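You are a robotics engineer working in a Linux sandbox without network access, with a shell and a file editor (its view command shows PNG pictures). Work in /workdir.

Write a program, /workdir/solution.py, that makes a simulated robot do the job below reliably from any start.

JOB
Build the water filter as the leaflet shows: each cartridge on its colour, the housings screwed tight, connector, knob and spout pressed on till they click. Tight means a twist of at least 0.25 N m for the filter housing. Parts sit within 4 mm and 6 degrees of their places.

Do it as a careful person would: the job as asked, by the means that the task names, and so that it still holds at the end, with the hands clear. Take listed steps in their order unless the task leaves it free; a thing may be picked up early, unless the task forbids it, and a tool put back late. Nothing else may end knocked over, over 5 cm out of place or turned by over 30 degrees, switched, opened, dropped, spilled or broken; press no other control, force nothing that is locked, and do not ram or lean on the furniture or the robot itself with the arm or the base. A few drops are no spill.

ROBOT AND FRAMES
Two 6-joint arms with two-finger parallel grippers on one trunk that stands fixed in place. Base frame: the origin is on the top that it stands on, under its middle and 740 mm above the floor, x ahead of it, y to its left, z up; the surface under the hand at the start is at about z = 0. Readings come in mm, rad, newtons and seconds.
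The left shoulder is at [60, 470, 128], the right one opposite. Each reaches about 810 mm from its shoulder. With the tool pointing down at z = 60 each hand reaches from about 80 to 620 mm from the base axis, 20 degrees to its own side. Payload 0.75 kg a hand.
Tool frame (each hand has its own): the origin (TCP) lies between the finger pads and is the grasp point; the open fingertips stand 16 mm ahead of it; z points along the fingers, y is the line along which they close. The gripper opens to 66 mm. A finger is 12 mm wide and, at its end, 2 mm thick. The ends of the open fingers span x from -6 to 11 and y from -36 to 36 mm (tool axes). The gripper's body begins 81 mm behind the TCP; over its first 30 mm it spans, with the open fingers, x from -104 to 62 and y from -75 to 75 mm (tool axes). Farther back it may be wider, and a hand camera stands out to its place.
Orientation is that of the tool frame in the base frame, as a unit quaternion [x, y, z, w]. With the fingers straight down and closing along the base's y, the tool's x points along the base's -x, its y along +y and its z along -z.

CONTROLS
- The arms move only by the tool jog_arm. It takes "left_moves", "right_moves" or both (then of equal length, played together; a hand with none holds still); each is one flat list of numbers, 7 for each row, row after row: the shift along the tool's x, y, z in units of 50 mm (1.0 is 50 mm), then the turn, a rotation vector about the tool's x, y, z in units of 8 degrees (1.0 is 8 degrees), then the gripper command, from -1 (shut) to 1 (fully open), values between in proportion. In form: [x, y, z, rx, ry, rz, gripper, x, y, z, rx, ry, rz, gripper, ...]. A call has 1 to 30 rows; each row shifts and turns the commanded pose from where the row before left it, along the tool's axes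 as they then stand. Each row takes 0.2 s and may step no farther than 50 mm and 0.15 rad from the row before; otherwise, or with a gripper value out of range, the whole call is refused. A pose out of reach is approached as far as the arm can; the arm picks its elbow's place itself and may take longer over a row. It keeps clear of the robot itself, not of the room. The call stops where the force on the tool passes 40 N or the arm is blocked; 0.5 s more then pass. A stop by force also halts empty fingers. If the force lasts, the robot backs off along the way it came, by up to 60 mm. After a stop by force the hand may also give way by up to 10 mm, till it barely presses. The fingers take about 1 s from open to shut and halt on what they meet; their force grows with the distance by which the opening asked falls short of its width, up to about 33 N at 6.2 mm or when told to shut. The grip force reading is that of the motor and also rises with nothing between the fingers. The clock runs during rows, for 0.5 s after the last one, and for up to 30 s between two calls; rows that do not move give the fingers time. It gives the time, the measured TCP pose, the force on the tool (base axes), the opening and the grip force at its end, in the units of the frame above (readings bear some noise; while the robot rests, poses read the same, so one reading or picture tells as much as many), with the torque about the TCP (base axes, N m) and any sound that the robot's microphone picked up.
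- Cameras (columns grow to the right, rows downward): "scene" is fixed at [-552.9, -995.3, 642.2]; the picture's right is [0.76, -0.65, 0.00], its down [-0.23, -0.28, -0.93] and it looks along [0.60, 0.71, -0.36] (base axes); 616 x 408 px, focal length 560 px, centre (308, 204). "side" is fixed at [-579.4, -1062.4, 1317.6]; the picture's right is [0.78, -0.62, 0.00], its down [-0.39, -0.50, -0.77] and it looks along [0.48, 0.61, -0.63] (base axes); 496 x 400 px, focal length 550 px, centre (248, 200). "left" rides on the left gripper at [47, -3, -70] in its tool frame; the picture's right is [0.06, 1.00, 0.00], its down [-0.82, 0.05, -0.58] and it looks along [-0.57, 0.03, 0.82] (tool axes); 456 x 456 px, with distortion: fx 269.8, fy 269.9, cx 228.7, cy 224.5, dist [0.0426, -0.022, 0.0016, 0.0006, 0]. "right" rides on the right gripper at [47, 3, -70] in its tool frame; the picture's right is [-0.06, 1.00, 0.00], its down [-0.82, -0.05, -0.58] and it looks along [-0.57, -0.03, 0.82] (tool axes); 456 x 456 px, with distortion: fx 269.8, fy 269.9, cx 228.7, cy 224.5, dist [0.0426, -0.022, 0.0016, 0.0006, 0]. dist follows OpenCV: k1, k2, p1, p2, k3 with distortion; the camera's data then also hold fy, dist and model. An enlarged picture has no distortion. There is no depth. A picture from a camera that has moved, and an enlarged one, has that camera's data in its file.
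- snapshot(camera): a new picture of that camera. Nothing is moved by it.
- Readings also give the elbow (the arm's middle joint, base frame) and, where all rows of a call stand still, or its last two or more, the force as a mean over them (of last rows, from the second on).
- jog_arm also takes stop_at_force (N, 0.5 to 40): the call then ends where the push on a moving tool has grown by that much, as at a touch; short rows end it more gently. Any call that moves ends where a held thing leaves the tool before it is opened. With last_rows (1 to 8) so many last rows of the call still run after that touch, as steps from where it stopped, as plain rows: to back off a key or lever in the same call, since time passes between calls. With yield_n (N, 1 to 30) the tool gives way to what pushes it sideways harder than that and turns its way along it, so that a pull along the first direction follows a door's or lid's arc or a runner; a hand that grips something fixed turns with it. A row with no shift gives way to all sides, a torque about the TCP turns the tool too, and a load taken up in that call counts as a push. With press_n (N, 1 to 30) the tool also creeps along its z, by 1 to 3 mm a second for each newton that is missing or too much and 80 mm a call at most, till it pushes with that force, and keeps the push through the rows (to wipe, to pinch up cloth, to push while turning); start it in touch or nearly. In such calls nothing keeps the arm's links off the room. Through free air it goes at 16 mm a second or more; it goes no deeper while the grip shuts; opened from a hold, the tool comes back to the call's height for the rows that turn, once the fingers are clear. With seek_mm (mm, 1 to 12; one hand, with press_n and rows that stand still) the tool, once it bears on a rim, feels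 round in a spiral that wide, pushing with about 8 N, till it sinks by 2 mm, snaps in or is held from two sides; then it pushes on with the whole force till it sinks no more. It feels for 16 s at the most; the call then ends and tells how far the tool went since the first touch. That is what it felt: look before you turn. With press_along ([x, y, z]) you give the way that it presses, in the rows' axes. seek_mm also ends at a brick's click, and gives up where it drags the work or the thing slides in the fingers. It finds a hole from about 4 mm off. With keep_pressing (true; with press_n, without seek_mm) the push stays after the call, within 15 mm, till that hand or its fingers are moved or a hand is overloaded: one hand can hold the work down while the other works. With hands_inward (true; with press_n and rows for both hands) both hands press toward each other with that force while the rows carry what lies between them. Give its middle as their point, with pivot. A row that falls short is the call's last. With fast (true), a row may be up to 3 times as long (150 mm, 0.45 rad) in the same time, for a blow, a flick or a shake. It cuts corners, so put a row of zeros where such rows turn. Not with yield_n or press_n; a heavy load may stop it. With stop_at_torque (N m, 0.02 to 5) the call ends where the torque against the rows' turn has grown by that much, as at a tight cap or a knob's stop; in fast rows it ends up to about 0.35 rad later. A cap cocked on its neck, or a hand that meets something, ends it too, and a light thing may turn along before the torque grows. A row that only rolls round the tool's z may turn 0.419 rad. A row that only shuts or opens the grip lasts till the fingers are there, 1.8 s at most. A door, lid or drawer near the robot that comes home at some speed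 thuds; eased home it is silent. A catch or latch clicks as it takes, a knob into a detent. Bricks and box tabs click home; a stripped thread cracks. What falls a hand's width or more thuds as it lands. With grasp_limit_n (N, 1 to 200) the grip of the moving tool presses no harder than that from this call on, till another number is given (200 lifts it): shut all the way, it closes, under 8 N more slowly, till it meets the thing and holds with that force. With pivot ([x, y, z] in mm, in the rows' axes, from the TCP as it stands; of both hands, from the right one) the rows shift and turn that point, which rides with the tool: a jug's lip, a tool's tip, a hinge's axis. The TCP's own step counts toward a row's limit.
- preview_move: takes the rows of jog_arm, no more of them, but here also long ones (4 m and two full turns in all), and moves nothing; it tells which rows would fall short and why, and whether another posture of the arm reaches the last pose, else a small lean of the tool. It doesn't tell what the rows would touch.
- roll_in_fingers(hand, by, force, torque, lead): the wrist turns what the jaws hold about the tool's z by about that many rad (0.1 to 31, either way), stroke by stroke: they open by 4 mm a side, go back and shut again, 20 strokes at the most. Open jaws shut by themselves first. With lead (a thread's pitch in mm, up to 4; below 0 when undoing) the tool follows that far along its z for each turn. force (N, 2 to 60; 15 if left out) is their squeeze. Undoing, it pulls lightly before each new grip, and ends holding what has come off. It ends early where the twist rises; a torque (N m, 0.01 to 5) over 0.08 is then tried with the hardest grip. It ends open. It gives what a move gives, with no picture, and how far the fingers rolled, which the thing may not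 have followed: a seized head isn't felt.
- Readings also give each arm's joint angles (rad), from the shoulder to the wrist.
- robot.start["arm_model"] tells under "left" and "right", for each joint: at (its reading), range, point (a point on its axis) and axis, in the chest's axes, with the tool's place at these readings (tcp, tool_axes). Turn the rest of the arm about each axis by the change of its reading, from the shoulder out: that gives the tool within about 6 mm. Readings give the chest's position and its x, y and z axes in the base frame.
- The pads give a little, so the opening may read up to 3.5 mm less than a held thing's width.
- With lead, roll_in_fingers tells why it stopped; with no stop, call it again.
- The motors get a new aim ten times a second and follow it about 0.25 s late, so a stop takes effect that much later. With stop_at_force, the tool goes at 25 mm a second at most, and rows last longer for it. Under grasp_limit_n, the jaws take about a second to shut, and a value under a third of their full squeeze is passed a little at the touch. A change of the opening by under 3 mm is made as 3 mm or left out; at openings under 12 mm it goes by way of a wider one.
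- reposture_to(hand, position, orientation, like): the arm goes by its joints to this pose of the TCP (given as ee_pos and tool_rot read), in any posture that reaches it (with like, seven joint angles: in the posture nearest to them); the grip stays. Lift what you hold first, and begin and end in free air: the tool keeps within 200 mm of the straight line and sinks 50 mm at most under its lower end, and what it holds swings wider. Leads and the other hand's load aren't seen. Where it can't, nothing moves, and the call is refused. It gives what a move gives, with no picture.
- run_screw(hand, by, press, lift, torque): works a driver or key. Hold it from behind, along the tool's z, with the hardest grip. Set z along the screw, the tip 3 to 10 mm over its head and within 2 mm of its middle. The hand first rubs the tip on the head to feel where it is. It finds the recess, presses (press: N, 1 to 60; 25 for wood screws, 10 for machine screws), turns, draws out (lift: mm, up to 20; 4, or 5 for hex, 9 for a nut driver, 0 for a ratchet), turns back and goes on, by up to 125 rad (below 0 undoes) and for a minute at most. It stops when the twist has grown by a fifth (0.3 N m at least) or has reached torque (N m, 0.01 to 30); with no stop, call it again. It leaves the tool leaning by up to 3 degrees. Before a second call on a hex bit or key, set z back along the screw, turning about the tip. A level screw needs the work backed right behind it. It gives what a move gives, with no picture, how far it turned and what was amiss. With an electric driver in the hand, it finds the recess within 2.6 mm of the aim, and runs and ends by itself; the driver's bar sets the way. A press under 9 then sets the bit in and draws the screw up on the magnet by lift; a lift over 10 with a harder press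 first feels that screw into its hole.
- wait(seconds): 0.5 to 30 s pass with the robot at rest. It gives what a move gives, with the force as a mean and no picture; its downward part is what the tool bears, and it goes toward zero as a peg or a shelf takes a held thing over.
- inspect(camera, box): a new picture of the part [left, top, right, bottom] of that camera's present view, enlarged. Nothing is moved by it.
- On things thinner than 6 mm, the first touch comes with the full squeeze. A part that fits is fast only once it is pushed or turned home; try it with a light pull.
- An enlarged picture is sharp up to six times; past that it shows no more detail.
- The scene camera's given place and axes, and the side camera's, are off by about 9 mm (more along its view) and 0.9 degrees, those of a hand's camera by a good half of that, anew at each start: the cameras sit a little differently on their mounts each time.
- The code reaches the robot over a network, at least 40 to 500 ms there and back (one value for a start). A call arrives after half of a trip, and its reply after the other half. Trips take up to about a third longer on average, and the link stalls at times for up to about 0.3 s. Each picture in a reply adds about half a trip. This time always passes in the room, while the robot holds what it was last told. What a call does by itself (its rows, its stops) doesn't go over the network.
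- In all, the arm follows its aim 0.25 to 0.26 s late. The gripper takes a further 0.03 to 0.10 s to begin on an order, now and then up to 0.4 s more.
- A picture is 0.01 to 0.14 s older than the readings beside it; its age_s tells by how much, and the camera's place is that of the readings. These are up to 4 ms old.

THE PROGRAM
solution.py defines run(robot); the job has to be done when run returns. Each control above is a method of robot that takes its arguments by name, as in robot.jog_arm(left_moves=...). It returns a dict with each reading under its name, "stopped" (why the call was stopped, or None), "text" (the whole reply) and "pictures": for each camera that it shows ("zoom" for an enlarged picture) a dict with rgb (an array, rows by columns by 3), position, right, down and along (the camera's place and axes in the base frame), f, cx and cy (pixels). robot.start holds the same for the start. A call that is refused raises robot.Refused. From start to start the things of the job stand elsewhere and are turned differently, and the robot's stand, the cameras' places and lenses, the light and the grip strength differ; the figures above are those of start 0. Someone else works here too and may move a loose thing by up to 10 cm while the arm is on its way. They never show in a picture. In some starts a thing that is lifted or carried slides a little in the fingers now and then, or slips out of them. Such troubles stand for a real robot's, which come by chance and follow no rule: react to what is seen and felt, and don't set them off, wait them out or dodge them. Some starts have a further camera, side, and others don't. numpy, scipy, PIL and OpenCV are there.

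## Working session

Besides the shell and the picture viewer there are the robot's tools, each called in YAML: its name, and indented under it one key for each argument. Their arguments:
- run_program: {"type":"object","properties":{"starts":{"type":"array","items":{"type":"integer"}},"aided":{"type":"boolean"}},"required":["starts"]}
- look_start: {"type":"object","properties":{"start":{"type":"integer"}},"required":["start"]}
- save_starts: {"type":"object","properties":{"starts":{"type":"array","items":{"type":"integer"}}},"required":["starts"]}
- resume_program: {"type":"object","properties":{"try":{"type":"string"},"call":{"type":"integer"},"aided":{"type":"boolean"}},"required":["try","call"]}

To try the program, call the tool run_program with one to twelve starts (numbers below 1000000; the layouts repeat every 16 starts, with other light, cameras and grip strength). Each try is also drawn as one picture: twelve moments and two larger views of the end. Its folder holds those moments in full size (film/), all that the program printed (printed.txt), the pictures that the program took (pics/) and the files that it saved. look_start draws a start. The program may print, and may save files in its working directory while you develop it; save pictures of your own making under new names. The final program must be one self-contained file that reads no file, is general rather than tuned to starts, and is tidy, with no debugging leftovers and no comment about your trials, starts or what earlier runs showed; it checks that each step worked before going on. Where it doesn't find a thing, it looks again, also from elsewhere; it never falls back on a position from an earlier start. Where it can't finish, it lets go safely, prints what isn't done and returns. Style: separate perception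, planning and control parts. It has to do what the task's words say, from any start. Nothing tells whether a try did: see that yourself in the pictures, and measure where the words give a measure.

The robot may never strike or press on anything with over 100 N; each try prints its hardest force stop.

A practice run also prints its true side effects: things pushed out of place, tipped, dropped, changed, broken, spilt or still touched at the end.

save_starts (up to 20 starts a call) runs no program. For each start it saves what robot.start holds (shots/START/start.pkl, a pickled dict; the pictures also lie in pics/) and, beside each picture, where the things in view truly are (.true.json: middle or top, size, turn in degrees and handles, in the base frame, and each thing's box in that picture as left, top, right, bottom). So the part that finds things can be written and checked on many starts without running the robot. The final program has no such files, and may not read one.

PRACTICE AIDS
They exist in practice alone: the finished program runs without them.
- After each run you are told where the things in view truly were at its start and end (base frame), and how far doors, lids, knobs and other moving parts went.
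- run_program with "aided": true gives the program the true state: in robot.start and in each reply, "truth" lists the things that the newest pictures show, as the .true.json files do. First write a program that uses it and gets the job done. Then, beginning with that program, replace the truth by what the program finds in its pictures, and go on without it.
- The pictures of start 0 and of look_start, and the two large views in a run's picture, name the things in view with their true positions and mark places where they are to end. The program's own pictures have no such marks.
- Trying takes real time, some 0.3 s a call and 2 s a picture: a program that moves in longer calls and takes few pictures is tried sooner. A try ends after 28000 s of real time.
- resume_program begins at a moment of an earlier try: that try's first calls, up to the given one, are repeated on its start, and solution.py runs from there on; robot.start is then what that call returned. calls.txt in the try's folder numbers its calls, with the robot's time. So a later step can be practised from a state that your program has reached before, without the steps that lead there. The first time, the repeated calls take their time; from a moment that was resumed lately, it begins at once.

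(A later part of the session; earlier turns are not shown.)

```bash
cd /workdir; wc -l src/*; cat src/a_geometry* src/b_robot_model* src/c_part_models*
```

```text
   202 src/a_geometry.py
   124 src/b_robot_model.py
   211 src/c_part_models.py
   243 src/d_fitting.py
    68 src/e_calibration.py
   183 src/f_finding.py
   128 src/f_scene.py
   123 src/f_tracking.py
   427 src/g_planning.py
   212 src/h_arm_control.py
   121 src/i_workcell.py
   329 src/j_job.py
  2371 total
"""Builds the water filter: rings, cartridges, housings, knob, connector and spout.

Lengths are in mm, angles in rad, poses are 4 x 4 matrices in the base frame.
The file has five parts: geometry, models, perception, planning and control.
"""
import functools
import itertools
from dataclasses import dataclass, field, replace

import cv2
import numpy as np
from scipy.linalg import block_diag
from scipy.optimize import least_squares
from scipy.spatial.transform import Rotation

# ======================================================================
# Geometry
# ======================================================================

UP = np.array([0.0, 0.0, 1.0])
DEG = np.pi / 180


class Trouble(Exception):
    """A step did not work out; it may be tried anew."""


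def unit(v):
    return v / np.maximum(np.linalg.norm(v, axis=-1, keepdims=True), 1e-12)


def turn(vector):
    return Rotation.from_rotvec(vector).as_matrix()


def turn_vector(matrix):
    return Rotation.from_matrix(matrix).as_rotvec()


def about(axis, angle):
    """Poses that turn by the angles about the x (0), y (1) or z (2) axis."""
    angle = np.asarray(angle, float)
    out = np.broadcast_to(np.eye(4), angle.shape + (4, 4)).copy()
    i, j = (axis + 1) % 3, (axis + 2) % 3
    out[..., i, i] = out[..., j, j] = np.cos(angle)
    out[..., j, i] = np.sin(angle)
    out[..., i, j] = -np.sin(angle)
    return out


def pose(rotation, position):
    out = np.eye(4)
    out[:3, :3], out[:3, 3] = rotation, position
    return out


def shift(x=0.0, y=0.0, z=0.0):
    return pose(np.eye(3), (x, y, z))


def flat(x, y, yaw, z=0.0):
    return shift(x, y, z) @ about(2, yaw)


def inverse(poses):
    return np.linalg.inv(poses)


def carry(poses, points):
    """The points, given in the frames of the poses, in the outer frame."""
    moved = np.asarray(points, float) @ np.swapaxes(poses[..., :3, :3], -1, -2)
    return moved + (poses[..., None, :3, 3] if np.ndim(points) > 1 else poses[..., :3, 3])


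def heading(frame):
    return np.arctan2(frame[1, 0], frame[0, 0])


def wrap(angle):
    return (angle + np.pi) % (2 * np.pi) - np.pi


def angle_between(a, b):
    return np.arccos(np.clip(np.sum(a * b, axis=-1), -1, 1))


def swing(a, b):
    """The smallest rotation that takes the direction a to the direction b."""
    return turn(unit(np.cross(a, b)) * angle_between(a, b))


def difference(a, b):
    """Shift and turn, in outer axes, that lead from pose b to pose a."""
    return np.r_[a[:3, 3] - b[:3, 3], turn_vector(a[:3, :3] @ b[:3, :3].T)]


def nudged(frame, step):
    return pose(turn(step[3:]) @ frame[:3, :3], frame[:3, 3] + step[:3])


def circle(radius, z, count=12, start=0.0, end=2 * np.pi):
    a = start + (end - start) * (np.arange(count) + 0.5) / count
    return np.c_[radius * np.cos(a), radius * np.sin(a), np.full(count, z)]


def lattice(xs, ys, zs):
    return np.array(list(itertools.product(*map(np.atleast_1d, (xs, ys, zs)))), float)


@dataclass(frozen=True, eq=False)
class Solid:
    """A box, or a cylinder along z with an optional bore."""
    frame: np.ndarray
    half: np.ndarray
    colour: tuple
    radius: float = 1e4
    bore: float = 0.0
    rims: bool = True

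    @property
    def is_round(self):
        return self.radius < 1e3


def tube(radius, low, high, colour, bore=0.0, at=(0, 0), rims=True):
    half = np.array([radius, radius, (high - low) / 2])
    return Solid(shift(*at, (low + high) / 2), half, colour, radius, bore, rims)


def cone(radii, low, high, colour):
    """A cone with these radii at its ends, as a pile of thin tubes."""
    levels = np.linspace(low, high, 4)
    return [tube(radius, a, b, colour, rims=False) for radius, a, b in zip(np.linspace(*radii, 7)[1::2], levels, levels[1:])]


def block(low, high, colour):
    low, high = np.array(low, float), np.array(high, float)
    return Solid(shift(*(low + high) / 2), (high - low) / 2, colour)


def rod(radius, a, b, colour):
    a, b = np.array(a, float), np.array(b, float)
    half = np.array([radius, radius, np.linalg.norm(b - a) / 2])
    return Solid(pose(swing(UP, unit(b - a)), (a + b) / 2), half, colour, radius, rims=False)


def placed(solids, frame):
    return [replace(s, frame=frame @ s.frame) for s in solids]


def lowest_point(solids, frame):
    """The height of the lowest point of round solids, given in that frame."""
    return min(s.frame[2, 3] - abs(s.frame[2, 2]) * s.half[2] - np.hypot(*s.frame[2, :2]) * s.radius
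               for s in placed(solids, frame))


def cast(solids, rays):
    """Distance to, and number of, the first solid along rays from the origin (-1: none)."""
    frames = np.array([s.frame for s in solids])
    half = np.array([s.half for s in solids])[:, None]
    radii = np.array([[s.radius, s.bore] for s in solids])
    o = -np.einsum("mj,mjk->mk", frames[:, :3, 3], frames[:, :3, :3])[:, None]
    d = rays @ frames[:, :3, :3]
    d = np.where(np.abs(d) < 1e-9, 1e-9, d)
    middle, width = -o / d, half / np.abs(d)
    enter, leave = (middle - width).max(2), (middle + width).min(2)
    slope = d[..., 0] ** 2 + d[..., 1] ** 2
    nearest = -(o[..., 0] * d[..., 0] + o[..., 1] * d[..., 1]) / slope
    miss = (o[..., 0] ** 2 + o[..., 1] ** 2) / slope - nearest ** 2
    outer = np.sqrt(np.maximum(radii[:, :1] ** 2 / slope - miss, 0))
    inner = np.sqrt(np.maximum(radii[:, 1:] ** 2 / slope - miss, 0))
    enter, leave = np.maximum(enter, nearest - outer), np.minimum(leave, nearest + outer)
    enter = np.where((np.abs(enter - nearest) < inner) & (radii[:, 1:] > 0), nearest + inner, enter)
    enter = np.where((enter < leave) & (enter > 0), enter, np.inf)
    first = enter.argmin(0)
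    distance = enter[first, np.arange(len(rays))]
    return distance, np.where(np.isfinite(distance), first, -1)


def distance_to(solids, points, limit=60.0):
    """Signed distance from the points to the nearest solid, cut off at the limit."""
    flat_points = points.reshape(-1, 3)
    best = np.full(len(flat_points), limit)
    if not len(flat_points):
        return best.reshape(points.shape[:-1])
    low, high = flat_points.min(0), flat_points.max(0)
    for s in solids:
        centre = s.frame[:3, 3]
        reach = np.abs(s.frame[:3, :3]) @ s.half + limit
        if np.any(centre + reach < low) or np.any(centre - reach > high):
            continue
        local = (flat_points - centre) @ s.frame[:3, :3]
        over = np.abs(local) - s.half
        if s.is_round:
            radial = np.hypot(local[:, 0], local[:, 1])
            over[:, 0] = np.maximum(radial - s.radius, s.bore - radial if s.bore else -1e3)
            over[:, 1] = -1e3
        outside = np.maximum(over, 0)
        deepest = np.maximum(np.maximum(over[:, 0], over[:, 1]), over[:, 2])
        best = np.minimum(best, np.sqrt(np.einsum("ij,ij->i", outside, outside)) + np.minimum(deepest, 0))
    return best.reshape(points.shape[:-1])


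# ======================================================================
# Models: the arms
# ======================================================================

UPPER_ARM, ELBOW_BEND = np.hypot(300, 59.55), np.arctan2(59.55, 300)
FOREARM, HAND_LENGTH = 300.0, 199.7
# The ranges that are used keep the elbow and the wrist from getting straight.
JOINT_LOW = np.array([-2.1, -1.815, 0.38, -3.05, 0.1, -3.05])
JOINT_HIGH = np.array([2.1, 1.222, 3.0, 3.05, 2.199, 3.05])
SHOULDERS = {"left": np.array([60.0, 470.0, 128.0]), "right": np.array([60.0, -470.0, 128.0])}
JOINT_SIGNS = {"left": np.array([-1, 1, 1, -1, 1, -1.0]), "right": np.ones(6)}
FULL_OPENING = 66.0
FINGERTIP = 17.0
PADS = np.array([3.0, 0.0, 8.0])


class Linkage:
    """Kinematics of one arm, and how its true pose departs from the one that the motors read.

    `errors` holds six joint offsets, six joint compliances under the arm's own weight, the
    shift and turn of the hand camera on its mount, and those of the whole arm on the table.
    """
    EXPECTED = np.r_[np.zeros(6), np.array([0, 0, -0.05, 0.35, 0.4, 0]) * DEG, np.zeros(12)]
    SPREAD = np.r_[np.array([3, 0.7, 0.7, 4, 2, 3, 0.01, 0.04, 0.1, 0.2, 0.2, 0.01]) * DEG,
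                   [5.0] * 3, [0.5 * DEG] * 3, 2.5, 2.5, 1.5, 0.25 * DEG, 0.25 * DEG, 0.01 * DEG]

    def __init__(self, side, mount):
        self.shoulder = SHOULDERS[side]
        self.mount = mount
        self.errors = self.EXPECTED.copy()
        self.calibrated = False

    def links(self, q):
        """Frames at the shoulder, elbow, wrist (before and after its pitch) and tool."""
        base = shift(*self.shoulder) @ about(2, q[..., 0])
        elbow = base @ about(1, q[..., 1] + ELBOW_BEND) @ shift(z=UPPER_ARM) @ about(1, q[..., 2] - ELBOW_BEND)
        forearm = elbow @ shift(z=FOREARM) @ about(2, q[..., 3])
        wrist = forearm @ about(1, q[..., 4])
        return base, elbow, forearm, wrist, wrist @ about(2, q[..., 5]) @ shift(z=HAND_LENGTH)

    def forward(self, q):
        return self.links(q)[-1]

    def reach(self, wrists):
        """The first three joint angles that put the wrist at these places; NaN where none do."""
        w = wrists - self.shoulder
        c = ((w ** 2).sum(-1) - UPPER_ARM ** 2 - FOREARM ** 2) / (2 * UPPER_ARM * FOREARM)
        bend = np.arccos(np.where(np.abs(c) > 1, np.nan, c))
        lean = np.arctan2(np.hypot(w[..., 0], w[..., 1]), w[..., 2])
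        lean = lean - np.arctan2(FOREARM * np.sin(bend), UPPER_ARM + FOREARM * np.cos(bend))
        return np.stack([np.arctan2(w[..., 1], w[..., 0]), lean - ELBOW_BEND, bend + ELBOW_BEND], -1)

    def solve(self, tools):
        q = self.reach(tools[..., :3, 3] - tools[..., :3, 2] * HAND_LENGTH)
        r = about(1, -q[..., 1] - q[..., 2]) @ about(2, -q[..., 0]) @ tools
        wrist = [np.arctan2(r[..., 1, 2], r[..., 0, 2]), np.arccos(np.clip(r[..., 2, 2], -1, 1)),
                 np.arctan2(r[..., 2, 1], -r[..., 2, 0])]
        return np.concatenate([q, np.stack(wrist, -1)], -1)

    def weight_torques(self, q):
        base, elbow, forearm, wrist, tool = self.links(q)
        s, e, w = base[..., :3, 3], elbow[..., :3, 3], wrist[..., :3, 3]
        masses = [(1, (s + e) / 2), (2, (e + w) / 2), (5, carry(tool, [-5, 0, -110]))]
        joints = [(s, base[..., :3, 2]), (s, base[..., :3, 1]), (e, elbow[..., :3, 1]),
                  (w, forearm[..., :3, 2]), (w, wrist[..., :3, 1]), (w, wrist[..., :3, 2])]
        weight = -0.00785 * UP
        return np.stack([sum((np.cross(c - point, weight) * axis).sum(-1) for last, c in masses if last >= j)
                         for j, (point, axis) in enumerate(joints)], -1)

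    def true_joints(self, read):
        return read + self.errors[:6] + self.errors[6:12] * self.weight_torques(read)

    def read_joints(self, true):
        return true - (self.true_joints(true - self.errors[:6]) - (true - self.errors[:6]))

    def footing(self):
        return nudged(shift(*self.shoulder), self.errors[18:]) @ shift(*-self.shoulder)

    def true_tool(self, read):
        """Where the tool truly is when the motors read these joint angles."""
        return self.footing() @ self.forward(self.true_joints(read))

    def readings_for(self, tools):
        """The joint angles to be read when the tool truly has these poses."""
        return self.read_joints(self.solve(inverse(self.footing()) @ tools))

    def camera_mount(self):
        return nudged(self.mount, self.errors[12:18])


def joint_margin(q):
    """How far the joints are from their limits (negative: beyond them or out of reach)."""
    return np.nan_to_num(np.minimum(q - JOINT_LOW, JOINT_HIGH - q).min(-1), nan=-1.0)


# Cross-sections of a finger: z, its span in x, and its inner and outer face beyond half the opening.
FINGER_SECTIONS = np.array([[FINGERTIP, -1, 10, 0, 2], [0, -6, 14, 0, 9.5], [-20, -14, 19, 1.5, 18],
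                            [-40, -24, 28, 3, 26], [-56, -24, 28, 4, 26]])


def finger_corners(opening, side, sections=FINGER_SECTIONS):
    return np.vstack([lattice([x0, x1], side * (opening / 2 + np.array([y0, y1])), z) for z, x0, x1, y0, y1 in sections])


def finger_points(opening):
    """Points on the surface of both fingers."""
    sections = np.array([[np.interp(-z, -FINGER_SECTIONS[:, 0], column) for column in FINGER_SECTIONS.T]
                         for z in (FINGERTIP, 9, 0, -12, -26, -40, -56)])
    corners = [finger_corners(opening, side, sections) for side in (1, -1)]
    backs = [lattice((x0 + x1) / 2, np.array([1, -1]) * (opening / 2 + y1), z) for z, x0, x1, _, y1 in sections[3:]]
    return np.vstack(corners + backs)


# The hand behind its fingers, as balls (x, y, z, radius): rail, camera, motor, bracket and wrist.
HAND_BALLS = np.array([[x, y, -81, 14] for x in (-9, 9) for y in np.linspace(-65, 65, 7)]
                      + [[51, 0, -79, 15], [30, 0, -82, 8], [-10, 0, -112, 33], [-52, 0, -120, 20]]
                      + [[x, y, z, 20] for x, z in ((-97, -108), (-76, -118)) for y in (-8, 8)]
                      + [[-5, 6, -150, 42], [0, 0, -195, 38]], float)


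def hand_balls(opening):
    fingers = finger_points(opening)
    return np.vstack([np.c_[fingers, np.zeros(len(fingers))], HAND_BALLS])

# ======================================================================
# Models: the things on the table
# ======================================================================

WHITE, TABLE, BLACK, GLASS = (190, 190, 190), (105, 105, 105), (28, 28, 28), (112, 122, 132)
GREEN, YELLOW, BLUE = (45, 125, 55), (175, 130, 15), (25, 65, 150)
RED, WOOD, PAPER = (165, 55, 35), (145, 108, 60), (165, 160, 140)
# These look lighter or darker than what is behind them, as the light falls.
CHROME, IVORY = CHANGEFUL = (150, 150, 150), (190, 190, 188)
ANY_COLOUR = (np.nan,) * 3


@dataclass(frozen=True, eq=False)
class Rest:
    """A way to lie on the table, and the height at which the thing then is widest."""
    pose: np.ndarray
    level: float
    has_heading: bool = True
    is_on_table: bool = True


@dataclass(frozen=True, eq=False)
class Grip:
    """A pose of the tool in a part's frame, and how much it is to be avoided."""
    tool: np.ndarray
    width: float
    cost: float


@dataclass(frozen=True, eq=False)
class Kind:
    """A kind of thing. Parts have their axis along z, and the end that goes in first at the origin."""
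    name: str
    shape: list
    hull: list
    rests: list
    grips: list = ()
    is_round: bool = True

    @property
    def middle(self):
        return np.mean([s.frame[:3, 3] for s in self.hull], 0)

    @property
    def size(self):
        return 2 * max(np.linalg.norm(s.frame[:3, 3] - self.middle) + np.hypot(s.half[:2].max(), s.half[2])
                       for s in self.hull)


def standing(level, z=0.0, has_heading=False):
    return Rest(shift(z=z), level, has_heading, z == 0)


def lying(radius, length):
    return Rest(shift(z=radius) @ about(1, np.pi / 2) @ shift(z=-length / 2), radius)


def upside_down(length, level):
    return Rest(shift(z=length) @ about(1, np.pi), level, False)


def grips(point, pad, width, costs, flip_cost=0.0, azimuth=0.0):
    """Grips that put the point between the pads, `pad` mm ahead of the TCP.

    `costs` lists the slopes (deg) at which the fingers point down the part's axis. The camera is
    on the lower side of the hand, or on the upper side in the flipped grips.
    """
    return [Grip(about(2, azimuth * DEG) @ shift(*point) @ about(1, (90 + slope) * DEG) @ about(2, flip)
                 @ shift(-3, 0, -pad), width, cost + extra)
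            for slope, cost in costs.items() for flip, extra in ((0, 0), (np.pi, flip_cost))
            if extra is not None and not (flip and slope == 90)]


SLAB_TOP, COLLAR_TOP = 34.1, 50.1
COLLARS = {YELLOW: (-105, 0), BLACK: (-20, 0), BLUE: (65, 0)}
INLET, OUTLET, VALVE = (-167, 0), (162, 22), (135, -24)


def base_shape():
    solids = [block([-188.5, -48.5, 2], [188.5, 48.5, 32.2], WHITE), block([-186, -46, 2], [186, 46, SLAB_TOP], WHITE)]
    for z in (7.2, SLAB_TOP - 5.7):
        corners = lattice([-184.3, 184.3], [-44.3, 44.3], z)[[0, 1, 3, 2]]
        solids += [rod(5.7, corners[k], corners[k - 1], WHITE) for k in range(4)]
    for colour, at in COLLARS.items():
        shaded = tuple(np.array(colour) * 0.3 + 40)
        solids += [tube(23, SLAB_TOP, COLLAR_TOP, WHITE, 19.6, at), tube(6, SLAB_TOP, 55.7, colour, 0, at),
                   tube(19.7, SLAB_TOP, COLLAR_TOP - 0.02, shaded, 19.59, at, rims=False),
                   tube(19.6, SLAB_TOP, SLAB_TOP + 0.5, shaded, 0, at, rims=False),
                   block([at[0] - 33, -50.3, 8], [at[0] + 33, -48, 26.5], colour)]
    return solids + [tube(10.9, SLAB_TOP, 49.8, GREEN, 6.2, INLET), tube(6.2, SLAB_TOP, 49, GREEN, 0, INLET, rims=False),
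                     tube(5.3, SLAB_TOP, 49.01, BLACK, 0, INLET),
                     tube(10.8, SLAB_TOP, 53, CHROME, 0, OUTLET), tube(5.4, SLAB_TOP, 53.01, CHROME, 0, OUTLET),
                     tube(9.8, SLAB_TOP, 39.8, BLACK, 0, VALVE), tube(4.1, 39.8, 52.3, CHROME, 0, VALVE)]


def spout_shape():
    bend = [(34 * (1 - np.cos(a)), 0, 120 + 34 * np.sin(a)) for a in np.linspace(0, 163 * DEG, 9)]
    line = [(0, 0, 43)] + bend
    return [tube(5, 0, 17, CHROME), tube(9, 17, 43, CHROME)] + [rod(5, a, b, CHROME) for a, b in zip(line, line[1:])]


def cartridge(name, colour):
    shape = [tube(18, 0, 6.5, WHITE), tube(17.8, 6.5, 89.8, colour), tube(18, 89.8, 95.3, WHITE, 6.9),
             tube(6.9, 89.8, 90.3, BLACK, rims=False)]
    costs = {90: 0, 75: 0.2, 60: 0.5, 45: 0.9, 30: 1.5}
    return Kind(name, shape, [tube(18, 0, 95.3, colour)], [standing(94), lying(18, 95.3)],
                grips((0, 0, 76), 8, 36, costs, 1.5))


BASE = Kind("filter base", base_shape(),
            [block([-190, -50, 0], [190, 50, SLAB_TOP], WHITE)]
            + [tube(r, SLAB_TOP, z, WHITE, 0, at) for r, z, at in [(11, 50, INLET), (11, 53, OUTLET), (10, 52, VALVE)]
               + [(23, COLLAR_TOP, at) for at in COLLARS.values()] + [(6, 56, at) for at in COLLARS.values()]],
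            [standing(40, has_heading=True)], is_round=False)

RING_SHAPE = [tube(29.6, 0.05, 4.8, RED, 24.2)]
RING = Kind("sealing ring", RING_SHAPE, RING_SHAPE, [standing(4), standing(18, z=14)],
            [grip for wall in (26.85, -26.85) for pad, extra in ((12, 0), (15.6, 2)) for grip in
             grips((0, wall, 2.5), pad, 5.3, {90: extra, 75: extra + 0.5, 60: extra + 1.2, 45: extra + 2.5}, 1.5)])

CARTRIDGES = {YELLOW: cartridge("sediment cartridge", YELLOW), BLACK: cartridge("carbon cartridge", BLACK),
              BLUE: cartridge("mineral cartridge", BLUE)}

HOUSING_SHAPE = [tube(28.7, 0, 12.2, WHITE, 27), tube(27, 12.2, 82.2, GLASS, rims=False), tube(28.1, 82.2, 100, WHITE),
                 tube(26.2, 100, 102, WHITE)]
HOUSING = Kind("filter housing", HOUSING_SHAPE, [tube(28.5, 0, 102, WHITE)],
               [lying(28.3, 102), standing(100), upside_down(102, 100)],
               grips((0, 0, 66), 3, 54, {60: 0.8, 50: 0.3, 40: 0}, 1.2)
               + grips((0, 0, 66), 3, 54, {30: 0, 20: 0.2, 10: 0.5, 0: 0.8, -45: 1})
               + grips((0, 0, 90), 3, 56, {90: 0, 75: 0.3}))
SCREWING_GRIP = Grip(shift(z=91) @ about(1, np.pi), 56, 0)
THREAD_PITCH, THREAD_LENGTH = 3.0, 6 * np.pi

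KNOB = Kind("flow knob", [tube(14.3, 0, 18.7, BLACK)], [tube(14.3, 0, 21, BLACK)], [standing(12), lying(14.3, 21)],
            grips((0, 0, 12), 8, 28, {90: 0, 75: 0.4, 60: 1, 45: 2}, 1.0))

CONNECTOR_SHAPE = [tube(4.1, 0, 0.8, IVORY), tube(5, 0.8, 14, IVORY), tube(9.4, 14, 30, GREEN), tube(7.5, 30, 32, GREEN),
                   tube(4.6, 32, 37, IVORY), *cone((5.8, 4.6), 37, 43, IVORY), *cone((5.8, 4.1), 43, 49.5, IVORY),
                   tube(4.0, 49.5, 50, IVORY)]
CONNECTOR = Kind("hose connector", CONNECTOR_SHAPE,
                 [tube(5, 0, 14, WHITE), tube(9.4, 14, 32, GREEN), tube(5, 32, 50, WHITE)], [lying(9.4, 50), standing(30)],
                 grips((0, 0, 23), 11, 19, {90: 0, 75: 0.1, 60: 0.6, 50: 0.2, 40: 0, 30: 0.2, 20: 0.8, 0: 0})
                 + [Grip(shift(z=25) @ about(1, np.pi / 2) @ about(2, side * np.pi / 2) @ shift(-4, 0, -11), 50, 1.5)
                    for side in (1, -1)])

SPOUT = Kind("filter spout", spout_shape(), spout_shape(),
             [Rest(shift(-20, side * -80, 10.5) @ about(0, side * -92 * DEG), 7) for side in (1, -1)],
             grips((0, 0, 126), 3, 10, {90: 0, 75: 0.3, 105: 0.4, 60: 0.8}, None)
             + grips((-34, 0, 154), 9, 10, {90: 0.5, 75: 0.5, 60: 0.6}, 0.0, 180)
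             + grips((-58, 0, 144), 9, 10, {45: 1, 30: 1, 15: 1}, 0.0, 180)
             + [grip for azimuth in range(-120, 121, 30) for grip in
                grips((0, 0, 64), 9, 10, {45: 1.8, 30: 1.5}, 0.5, azimuth)]
             + [grip for azimuth in (90, -90) for grip in
                grips((0, 0, 32), 11, 18, {40: 1.5, 30: 1.5, 15: 1.5, 0: 1.5}, 0.5, azimuth)], is_round=False)

BOARD_SHAPE = [block([-35, -125, 0], [35, 125, 5], WOOD)] + [block([x - 2, -125, 5], [x + 2, 125, 14], WOOD)
                                                             for x in (-12, 12)]
BOARD = Kind("ribbed board", BOARD_SHAPE, BOARD_SHAPE, [standing(8, has_heading=True)], is_round=False)

HOLDER_HULL = [block([-35, -75, 0], [35, 75, 25], WOOD)]
HOLDER = Kind("spout holder", HOLDER_HULL + [tube(5.5, 24, 25.01, BLACK, at=(0, -40))], HOLDER_HULL,
              [standing(24, has_heading=True)], is_round=False)
SPOUT_IN_HOLDER = shift(0, 45, 4)

LEAFLET_SHAPE = placed([block([-210, 0, 0], [210, 2, 297], PAPER)], about(0, -28 * DEG))
LEAFLET = Kind("leaflet", LEAFLET_SHAPE, LEAFLET_SHAPE + [block([-210, 0.54 * z, 0], [210, 192, z], PAPER)
                                                          for z in (65, 130, 195, 262)], [], is_round=False)
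# What a leaning leaflet covers of the table, as seen from the front.
LEAFLET_FOOT = Kind("foot of a leaflet", [block([-210, 0, 0], [210, 90, 1], PAPER)],
                    [block([-210, 0, 0], [210, 25, 1], PAPER)], [standing(0, has_heading=True)], is_round=False)


@dataclass(frozen=True, eq=False)
class Step:
    """Where a part goes on the base, and how hard it is pushed there (N).

    The heights are the part's when it is home, when it is let go, when it meets the mouth of its
    seat and when it is clear of all that stands there.
    """
    kind: Kind
    at: tuple
    home: float
    let_go: float
    mouth: float
    clear: float
    push: float = 7.0
    clicks: bool = False
    yaw: float = 0.0

    def pose(self, height):
        return flat(*self.at, self.yaw, height)


# The leaflet's order. The middle collar comes first, while there is most room beside it.
COLOURS = (BLACK, YELLOW, BLUE)
STEPS = ([Step(RING, COLLARS[colour], SLAB_TOP, 54.2, 56.0, 56.0) for colour in COLOURS]
         + [Step(CARTRIDGES[colour], COLLARS[colour], SLAB_TOP, SLAB_TOP, 55.7, 55.7, 9) for colour in COLOURS]
         + [Step(HOUSING, COLLARS[colour], 39.0, 48.0, COLLAR_TOP, 129.5) for colour in COLOURS]
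         + [Step(KNOB, VALVE, 40.0, 40.0, 52.3, 52.3, 32, True), Step(CONNECTOR, INLET, 36.0, 36.0, 50.0, 50.0, 32, True),
            Step(SPOUT, OUTLET, 36.0, 36.0, 53.0, 53.0, 24, True, -90 * DEG)])

# A hand with its fingers half open, for the other hand to keep off.
HAND_HULL = [block([-14, -35, -20], [19, 35, FINGERTIP], BLACK), block([-24, -46, -67], [28, 46, -20], BLACK),
             block([-24, -79, -95], [28, 79, -67], BLACK), block([28, -16, -95], [66, 16, -63], BLACK),
             block([-117, -28, -140], [-24, 28, -88], BLACK), tube(48, -235, -85, BLACK)]

# The pole between the arms, and what the arms stand on.
FURNITURE = [tube(48, 0, 60, BLACK), tube(40, 60, 135, BLACK), rod(24, (0, 0, 100), (-160, 0, 570), BLACK)] + [
    tube(radius, low, high, BLACK, at=shoulder[:2])
    for shoulder in SHOULDERS.values() for radius, low, high in ((110, 0, 25), (80, 25, 90), (55, 90, 170))]
```

```bash
cd /workdir; cat src/g_planning*
```

```text
# ======================================================================
# Planning
# ======================================================================

STANDOFF, LIFT, HOVER = 85.0, 45.0, 25.0
AZIMUTHS = about(2, np.arange(24) * 15 * DEG)


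def surface_balls(solids):
    """Balls (x, y, z, radius) that fill out round solids."""
    balls = []
    for s in solids:
        radius = min(s.radius, s.half[2], 9.0)
        for z in np.linspace(-1, 1, 2 + int(s.half[2] / 10)) * (s.half[2] - radius):
            centres = circle(s.radius - radius, z, 1 + int((s.radius - radius) / 2))
            balls.append(np.c_[carry(s.frame, centres), np.full(len(centres), radius)])
    return np.vstack(balls)


def clearances(linkage, joints, balls, obstacles):
    """How far the forearm, and the balls that ride with the tool, stay from the obstacles and the table."""
    _, elbow, forearm, _, tool = (linkage.footing() @ link for link in linkage.links(linkage.true_joints(joints)))
    along = np.linspace(0.15, 1, 6)[:, None]
    arm = elbow[..., None, :3, 3] * (1 - along) + forearm[..., None, :3, 3] * along
    centres = np.concatenate([carry(tool, balls[:, :3]), arm], -2)
    radii = np.r_[balls[:, 3], np.full(len(along), 36.0)]
    return (distance_to(obstacles, centres, 85.0) - radii).min(-1), (centres[..., 2] - radii).min(-1)


def arm_hull(linkage, joints):
    """Solids around a whole arm, for the other one to keep off."""
    _, elbow, forearm, _, tool = (linkage.footing() @ link for link in linkage.links(linkage.true_joints(joints)))
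    return [rod(55, linkage.shoulder, elbow[:3, 3], BLACK), rod(45, elbow[:3, 3], forearm[:3, 3], BLACK),
            *placed(HAND_HULL, tool)]


def posture_costs(linkage, tools, way, balls, obstacles, least=-2.0):
    """Cost of moving straight between each tool pose and that pose shifted by `way`; infinite if it can't be done."""
    path = np.repeat(tools[:, None], 4, 1)
    path[..., :3, 3] += np.array([0, 0.15, 0.5, 1])[:, None] * np.broadcast_to(way, (len(tools), 3))[:, None]
    joints = linkage.readings_for(path)
    margin = joint_margin(joints).min(1)
    sweep = np.nan_to_num(np.abs(np.diff(joints, axis=1))).max((1, 2))
    costs = np.full(len(tools), np.inf)
    able = (margin > 0.07) & (sweep < 0.6)
    if able.any():
        gap, floor = (c.min(1) for c in clearances(linkage, joints[able], balls, obstacles))
        cost = 2 * (np.maximum(0.35 - margin[able], 0) / 0.28) ** 2 + sweep[able]
        cost += (np.abs(joints[able, 0]) @ [0, 0, 0, 0.2, 0, 0.08]) ** 2 + 0.15 * np.maximum(joints[able, 0, 4] - 1.6, 0)
        cost += 3 * (np.maximum(12 - gap, 0) / 10) ** 2 + 0.5 * np.maximum(30 - gap, 0) / 30 + 3 * np.maximum(1 - gap, 0)
        costs[able] = np.where((gap > least) & (floor > 0.3), cost, np.inf)
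    return costs


def jaw_opening(grip):
    return min(FULL_OPENING, grip.width + 18)


def grip_costs(linkage, kind, part_poses, choices, obstacles, rise):
    """Cost of each grip (rows) on the part at each pose (columns).

    The open hand comes or goes along its fingers, and the part goes or comes straight up or down.
    """
    costs = []
    for grip in choices:
        balls = hand_balls(jaw_opening(grip))
        tools = part_poses @ grip.tool
        cost = posture_costs(linkage, tools, -STANDOFF * tools[:, :3, 2], balls, obstacles)
        able = np.isfinite(cost)
        cost[able] = (cost[able] + posture_costs(linkage, tools[able], rise * UP, balls, obstacles)) / 2
        costs.append(cost + 12 * np.abs(tools[:, 2, 1]))
    return np.array(costs)


@functools.cache
def fitting_grips(kind):
    """The grips at which the hand, on its way in, keeps off the part itself."""
    fitting = []
    for grip in kind.grips:
        balls = hand_balls(jaw_opening(grip))
        path = np.array([grip.tool @ shift(z=-back) for back in np.linspace(0, STANDOFF, 12)])
        gaps = distance_to(kind.hull, carry(path, balls[:, :3])) - balls[:, 3]
        if gaps.min() > 2 and gaps[:, balls[:, 3] > 0].min() > 6:
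            fitting.append(grip)
    return fitting


@dataclass
class Transfer:
    """How one arm takes a thing: the grip, turned about the part's axis, and what is done with it then.

    It may have to be put down at a pose on the table, or be passed from hand to hand. For each pass
    there are the costs, by arm and grip, of the rest of the way.
    """
    cost: float
    thing: Thing = None
    linkage: Linkage = None
    grip: Grip = None
    turn: np.ndarray = None
    table_pose: np.ndarray = None
    passes: tuple = ()


def turns_of(kind):
    return AZIMUTHS if kind.is_round else AZIMUTHS[:1]


def costs_at(linkages, kind, part_pose, obstacles, rise=LIFT):
    """Costs by arm, grip and turn about the part's axis."""
    return np.array([grip_costs(linkage, kind, part_pose @ turns_of(kind), fitting_grips(kind), obstacles, rise)
                     for linkage in linkages])


def best_transfer(linkages, thing, picks, places):
    """The cheapest way to take the thing, given the costs by arm, grip and turn at both ends."""
    choices = fitting_grips(thing.kind)
    totals = picks.min(2) + places.min(2) + [grip.cost for grip in choices]
    arm, grip = np.unravel_index(totals.argmin(), totals.shape)
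    return Transfer(totals.min(), thing, linkages[arm], choices[grip], turns_of(thing.kind)[picks[arm, grip].argmin()])


def free_spots(thing, obstacles, count=22):
    """Places on the table with much room around them, well apart."""
    spots = lattice(np.arange(110, 500, 15), np.arange(-440, 460, 15), 0)
    room = np.minimum(distance_to(obstacles, spots + 10 * UP, 130.0), distance_to(obstacles, spots + 110 * UP, 130.0))
    room -= 0.03 * np.linalg.norm(spots - [280, 0, 0], axis=1)
    chosen = []
    while len(chosen) < count and room.max() > 20:
        chosen.append(spots[room.argmax()])
        room[np.linalg.norm(spots - chosen[-1], axis=1) < 55] = 0
    return chosen


def table_costs(linkages, kind, part_poses, usable, obstacles):
    """Costs by arm, grip and pose of a part on the table, for the usable pairs of arm and grip."""
    costs = np.full((*usable.shape, len(part_poses)), np.inf)
    for arm, grip in np.argwhere(usable):
        costs[arm, grip] = grip_costs(linkages[arm], kind, part_poses, [fitting_grips(kind)[grip]], obstacles, LIFT)[0]
    return costs


def table_poses(thing, rest, obstacles):
    """Poses in that rest, by spot and heading, and what it costs that they are close to other things."""
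    poses = np.array([shift(*spot) @ AZIMUTHS[::2] @ rest.pose for spot in free_spots(thing, obstacles)]).reshape(-1, 4, 4)
    room = distance_to(obstacles, carry(poses, surface_points(thing.kind.hull))).min(-1, initial=60)
    return poses, np.where(room > 15, (60 - room) / 30, np.inf)


def staged_transfer(linkages, thing, picks, places, obstacles):
    """The cheapest way to put the thing down where one arm, with one grip, can take it to its goal."""
    best, kind = Transfer(np.inf), thing.kind
    grip_cost = np.array([grip.cost for grip in fitting_grips(kind)])
    first, second = picks.min(2) + grip_cost, places.min(2) + grip_cost
    for rest in kind.rests:
        if not rest.is_on_table or not np.isfinite(first).any() or not np.isfinite(second).any():
            continue
        poses, crowding = table_poses(thing, rest, obstacles)
        down, up = (table_costs(linkages, kind, poses, cost < cost.min() + 3, obstacles) for cost in (first, second))
        # From a roomy place there is always a way on, if only to yet another place.
        onward = np.minimum((up + second[..., None]).min((0, 1)), 15)
        if not rest.has_heading:
            onward = onward.reshape(-1, 12).min(1).repeat(12)
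        down = down + onward + crowding + 3 + rest.has_heading
        transfer = best_transfer(linkages, thing, picks, down)
        if transfer.cost < best.cost:
            arm, grip = linkages.index(transfer.linkage), fitting_grips(kind).index(transfer.grip)
            best = replace(transfer, table_pose=poses[down[arm, grip].argmin()])
    return best


@functools.cache
def pass_costs(kind):
    """Cost of passing the part from a hand with one grip (rows) to a hand with another (columns)."""
    choices = fitting_grips(kind)
    balls = hand_balls(max(map(jaw_opening, choices)))
    ways = np.array([[grip.tool @ shift(z=-back) for back in (0, STANDOFF / 2, STANDOFF)] for grip in choices])
    gaps = np.array([(distance_to(placed(HAND_HULL, grip.tool), carry(ways, balls[:, :3]), 85.0) - balls[:, 3]).min((1, 2))
                     for grip in choices])
    gaps = np.minimum(gaps, gaps.T)
    return np.where(gaps > 10, 3 + np.maximum(35 - gaps, 0) / 10, np.inf) + [grip.cost for grip in choices]


def passed_transfers(linkages, thing, picks, places):
    """The cheapest ways to take the thing to its goal by passing it to the other hand, or there and back."""
    passes, onward = (), places.min(2)
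    for _ in range(2):
        passes, onward = (onward, *passes), (pass_costs(thing.kind) + onward[::-1, None]).min(2)
        yield replace(best_transfer(linkages, thing, picks, onward[..., None]), passes=passes)


def plan_meeting(linkages, giver, load, onward, obstacles):
    """The posture in which to hold the load out, and how the other arm takes it there."""
    kind, taker = load.kind, linkages[1 - linkages.index(giver)]
    choices = fitting_grips(kind)
    onward = onward[linkages.index(taker)] + pass_costs(kind)[choices.index(load.grip)]
    poses = np.array([shift(*place) @ about(0, lean * DEG) @ AZIMUTHS[::2] @ shift(*-kind.middle) for lean in (-45, 0, 45)
                      for place in lattice((230, 330), (-80, 0, 80), (140, 220))]).reshape(-1, 4, 4)
    poses = poses[distance_to(obstacles, carry(poses, surface_points(kind.hull))).min(1) > 30]
    give = grip_costs(giver, kind, poses, [replace(load.grip, tool=inverse(load.pose))], obstacles, 0)[0]
    poses, give, likely = poses[np.isfinite(give)], give[np.isfinite(give)], np.argsort(onward)[:8]
    if not len(poses):
        raise Trouble(f"the {kind.name} can't be held out")
    totals = grip_costs(taker, kind, poses, [choices[k] for k in likely], obstacles, 0) + give + onward[likely, None]
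    options = []
    for row, column in zip(*np.unravel_index(np.argsort(totals, None)[:15], totals.shape)):
        joints, grip = giver.readings_for(poses[column] @ inverse(load.pose)), choices[likely[row]]
        beside = grip_costs(taker, kind, poses[[column]], [grip], arm_hull(giver, joints), 0)[0, 0]
        options.append((joints, Transfer(totals[row, column] + beside, None, taker, grip, np.eye(4))))
    joints, transfer = min(options, key=lambda option: option[1].cost)
    if not np.isfinite(transfer.cost):
        raise Trouble(f"the {kind.name} can't be passed to the other hand")
    return joints, transfer


def stroke_of(step):
    return step.clear + HOVER - step.let_go


def sees_seat(linkage, step, grip, height):
    """Whether the camera has the mouth of the seat in view, with the part held at that height over it."""
    x, y, depth = carry(inverse(step.pose(height) @ grip.tool @ linkage.camera_mount()), (*step.at, step.mouth))
    return max(abs(x), abs(y)) < 0.76 * depth


def seating_cost(linkage, step, grip):
    """What it costs to push a part off its axis, or to have its seat out of view or behind the fingers."""
    is_off_axis = np.linalg.norm(carry(grip.tool, PADS)[:2]) > 15
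    if not sees_seat(linkage, step, grip, step.clear + 15) or (step.clicks and is_off_axis):
        return np.inf
    return 1.5 * (step.clicks and grip.tool[2, 0] > 0.55)


def plan_step(linkages, scene, step, failures):
    """Which thing to take for the step and how: straight to the base, or by way of the table or the other hand.

    The transfers that have failed make their arm and grip dearer.
    """
    shunned = np.array([[[1.5 * sum(tried.linkage is linkage and tried.grip is grip for tried in failures)]
                         for grip in fitting_grips(step.kind)] for linkage in linkages])
    seating = [[seating_cost(linkages[0], step, grip)] for grip in fitting_grips(step.kind)]
    options = []
    for thing in scene.of_kind(step.kind):
        obstacles = scene.obstacles(thing)
        places = costs_at(linkages, step.kind, scene.base.pose @ step.pose(step.let_go), obstacles, stroke_of(step))
        options.append((thing, costs_at(linkages, step.kind, thing.pose, obstacles) + shunned, places + seating))
    transfers = [best_transfer(linkages, *option) for option in options]
    if not step.kind.is_round:
        transfers += passed_transfers(linkages, *options[0])
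    elif min(transfer.cost for transfer in transfers) > 4.5:
        transfers += [staged_transfer(linkages, *option, scene.obstacles(option[0])) for option in options]
    best = min(transfers, key=lambda transfer: transfer.cost)
    if not np.isfinite(best.cost):
        raise Trouble(f"no hand can take the {step.kind.name} to its place")
    return best


def raised(linkage, joints, height):
    """The posture with the tool lifted to the height, and drawn in where the arm is too short for that."""
    _, _, forearm, _, tool = linkage.links(joints)
    wrist = forearm[:3, 3] - linkage.shoulder + max(height - tool[2, 3], 0) * UP
    wrist[2] = min(wrist[2], 520)
    wrist[:2] *= min(1.0, np.sqrt(592 ** 2 - wrist[2] ** 2) / np.hypot(*wrist[:2]))
    out = np.r_[linkage.reach(wrist + linkage.shoulder), joints[3:]]
    out[4] -= (out[1:3].sum() - joints[1:3].sum()) * np.cos(joints[3])
    return np.clip(out, JOINT_LOW + 0.05, JOINT_HIGH - 0.05)


def between(linkage, waypoints, most_mm, most_turn):
    """Postures along the straight legs between the waypoints, spaced within the limits; without the first."""
    postures = []
    for a, b in zip(waypoints, waypoints[1:]):
        fine = linkage.forward(np.linspace(a, b, 13))
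        steps = np.array([difference(p, q) for p, q in zip(fine, fine[1:])])
        need = max(np.linalg.norm(steps[:, :3], axis=1).max() / most_mm,
                   np.linalg.norm(steps[:, 3:], axis=1).max() / most_turn)
        postures += list(np.linspace(a, b, int(12 * need) + 2)[1:])
    return np.array(postures)


def way_out(linkage, joints, gaps_at):
    """Postures that lead from a narrow place towards free air."""
    steps = np.c_[lattice(*[(0, -0.025, 0.025)] * 3), np.zeros((27, 3))]
    way = [joints]
    while len(way) < 9 and gaps_at(way[-1]) < 30:
        options = np.clip(way[-1] + steps, JOINT_LOW + 0.03, JOINT_HIGH - 0.03)
        way.append(options[gaps_at(options).argmax()])
    return way


def routes_between(linkage, first, last):
    """Ways from the first waypoints to the last ones: straight, at several heights, and with the arm drawn in."""
    start, goal, heights = first[-1], last[0], (0, 150, 210, 280, 350, 420)
    middles = [[]] + [[raised(linkage, start, a), raised(linkage, goal, b)]
                      for a, b in itertools.product(heights, heights) if 0 < a + b and abs(a - b) < 160]
    drawn_in = [np.r_[q[0], -0.55, 1.6, 0, 1.9, q[5]] for q in (start, goal)]
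    middles.append([raised(linkage, start, 300), *drawn_in, raised(linkage, goal, 300)])
    return [first + middle + last for middle in middles]


def plan_route(linkage, start, goal, balls, obstacles):
    """Waypoints from one posture to another, over whatever stands between."""
    def gaps_at(postures):
        return np.minimum(*clearances(linkage, postures, balls, obstacles))

    needed = min(12.0, gaps_at(np.array([start, goal])).min() - 2)
    for first, last in (([start], [goal]), (way_out(linkage, start, gaps_at), way_out(linkage, goal, gaps_at)[::-1])):
        best, least = None, np.inf
        for route in routes_between(linkage, first, last):
            postures = between(linkage, route, 18, 0.14)
            gaps = gaps_at(postures)
            cost = len(postures) + (np.maximum(45 - gaps, 0) ** 2).sum() / 60
            if gaps.min() > needed and cost < least:
                best, least = route, cost
            if best is route and gaps.min() > 40:
                break
        if best is not None:
            return best
    raise Trouble("there is no free way for the arm")


def viewpoints(linkage, target, distances, elevations, balls, obstacles, rolls=(0,)):
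    """Postures from which the camera sees the target past the fingers, with their costs and the camera's places."""
    bearing = np.arctan2(*(target - linkage.shoulder)[1::-1])
    options = np.array(list(itertools.product(distances, elevations, np.arange(-120, 121, 20), rolls)), float)
    distance, (elevation, azimuth, roll) = options[:, 0], options[:, 1:].T * DEG
    sights = shift(*target) @ about(2, bearing + azimuth) @ about(1, np.pi / 2 + elevation) @ about(2, roll)
    sights[:, :3, 3] -= distance[:, None] * sights[:, :3, 2]
    tools = sights @ about(1, 19 * DEG) @ shift(*-linkage.camera_mount()[:3, 3])
    costs = posture_costs(linkage, tools, np.zeros(3), balls, obstacles, least=30)
    able = np.isfinite(costs) & (tools[:, 2, 3] > 70)
    return linkage.readings_for(tools[able]), costs[able], sights[able, :3, 3]


def spread_out(postures, count):
    """So many of the postures, as unlike as can be, in an order that saves travel."""
    scaled = postures * [2.5, 2, 2, 1.2, 1.5, 0.8]
    chosen = [np.linalg.norm(scaled - scaled.mean(0), axis=1).argmin()]
    while len(chosen) < min(count, len(postures)):
        chosen.append(np.linalg.norm(scaled[:, None] - scaled[chosen], axis=2).min(1).argmax())
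    order = [chosen.pop(0)]
    while chosen:
        order.append(chosen.pop(np.linalg.norm(scaled[chosen] - scaled[order[-1]], axis=1).argmin()))
    return postures[order]


def overhead_posture(linkage, x, y, yaw, height, lean):
    """The fingers down at that place, which is given for the left arm and mirrored for the right."""
    side = np.sign(linkage.shoulder[1])
    return linkage.readings_for(flat(x, side * y, side * yaw * DEG, height) @ about(1, (180 + lean) * DEG))


def parking_posture(linkage):
    return overhead_posture(linkage, 243, 640, 43, 330, 0)


def survey_postures(linkage):
    """Postures from which an arm's camera covers its half of the table."""
    places = [(240, 350, 90), (360, 350, 60), (300, 450, 0), (360, 250, -90), (240, 150, -120)]
    return [overhead_posture(linkage, *place, 320, 10) for place in places]


def calibration_postures(linkage, target, distances, obstacles):
    postures, costs, _ = viewpoints(linkage, target, distances, (40, 55, 70, 85), hand_balls(FULL_OPENING), obstacles,
                                    (-35, 0, 35))
    cheapest = np.argsort(costs)[:max(20, len(costs) // 2)]
    return spread_out(postures[cheapest], 8) if len(cheapest) else []


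def looking_postures(linkage, target, distances, elevations, count, balls, obstacles, hiding):
    """So many easy postures with a free sight of the target, from different sides."""
    postures, costs, eyes = viewpoints(linkage, target, distances, elevations, balls, obstacles)
    if not len(postures):
        return []
    sights = unit(eyes - target)
    costs += 3 * (cast(placed(hiding, shift(*-target)), sights)[0] < min(distances))
    chosen = []
    for _ in range(min(count, len(postures))):
        chosen.append(costs.argmin())
        costs += 5 * np.maximum(1 - angle_between(sights, sights[chosen[-1]]) / (50 * DEG), 0)
    return postures[chosen]


def best_turn(linkage, load, part_pose, obstacles, rise):
    """The part's pose, turned about its axis so that the hand that holds it is best off."""
    poses = part_pose @ turns_of(load.kind)
    for grip in (replace(load.grip, tool=inverse(load.pose)), load.grip):
        costs = grip_costs(linkage, load.kind, poses, [grip], obstacles, rise)[0]
        if np.isfinite(costs.min()):
            return poses[costs.argmin()]
    raise Trouble(f"the hand can't put the {load.kind.name} there")


def highest_hover(linkage, tool, heights, balls, obstacles):
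    """The posture at the first of the heights over the tool pose from which it can be reached straight down."""
    for height in heights:
        if np.isfinite(posture_costs(linkage, shift(z=heights[-1])[None] @ tool, (height - heights[-1]) * UP, balls, obstacles))[0]:
            break
    return linkage.readings_for(shift(z=height) @ tool)


def plan_put_away(linkage, load, tool, obstacles):
    """A pose on the table for the held part. If it can't be laid as it rests, it is leant as low as it goes."""
    thing, grip = Thing(load.kind, tool @ load.pose), replace(load.grip, tool=inverse(load.pose))
    ways = [[rest.pose for rest in load.kind.rests if rest.is_on_table]]
    ways += [about(0, np.array([lean, -lean]) * DEG) for lean in (60, 40, 20)] + [[pose(thing.pose[:3, :3], 0)]]
    for way in ways:
        rests = [Rest(shift(z=-lowest_point(load.kind.hull, frame)) @ frame, 0) for frame in way]
        poses, crowding = map(np.concatenate, zip(*(table_poses(thing, rest, obstacles) for rest in rests)))
        costs = grip_costs(linkage, load.kind, poses, [grip], obstacles, LIFT)[0] + crowding
        if np.isfinite(costs).any():
            return poses[costs.argmin()]
    raise Trouble(f"there is no room to put the {load.kind.name} down")


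def plan_screwing(linkages, housing, obstacles):
    """The arm that has most room to turn the housing from above, and a pose for its tool."""
    tools = housing @ AZIMUTHS @ SCREWING_GRIP.tool
    options = []
    for linkage in linkages:
        costs = posture_costs(linkage, tools, 45 * UP, hand_balls(FULL_OPENING), obstacles)
        options.append((np.minimum(costs, 20).mean(), costs.min(), linkage, tools[costs.argmin()]))
    _, cost, linkage, tool = min(options, key=lambda option: option[0])
    if not np.isfinite(cost):
        raise Trouble("no hand can take the housing from above")
    return linkage, tool
```

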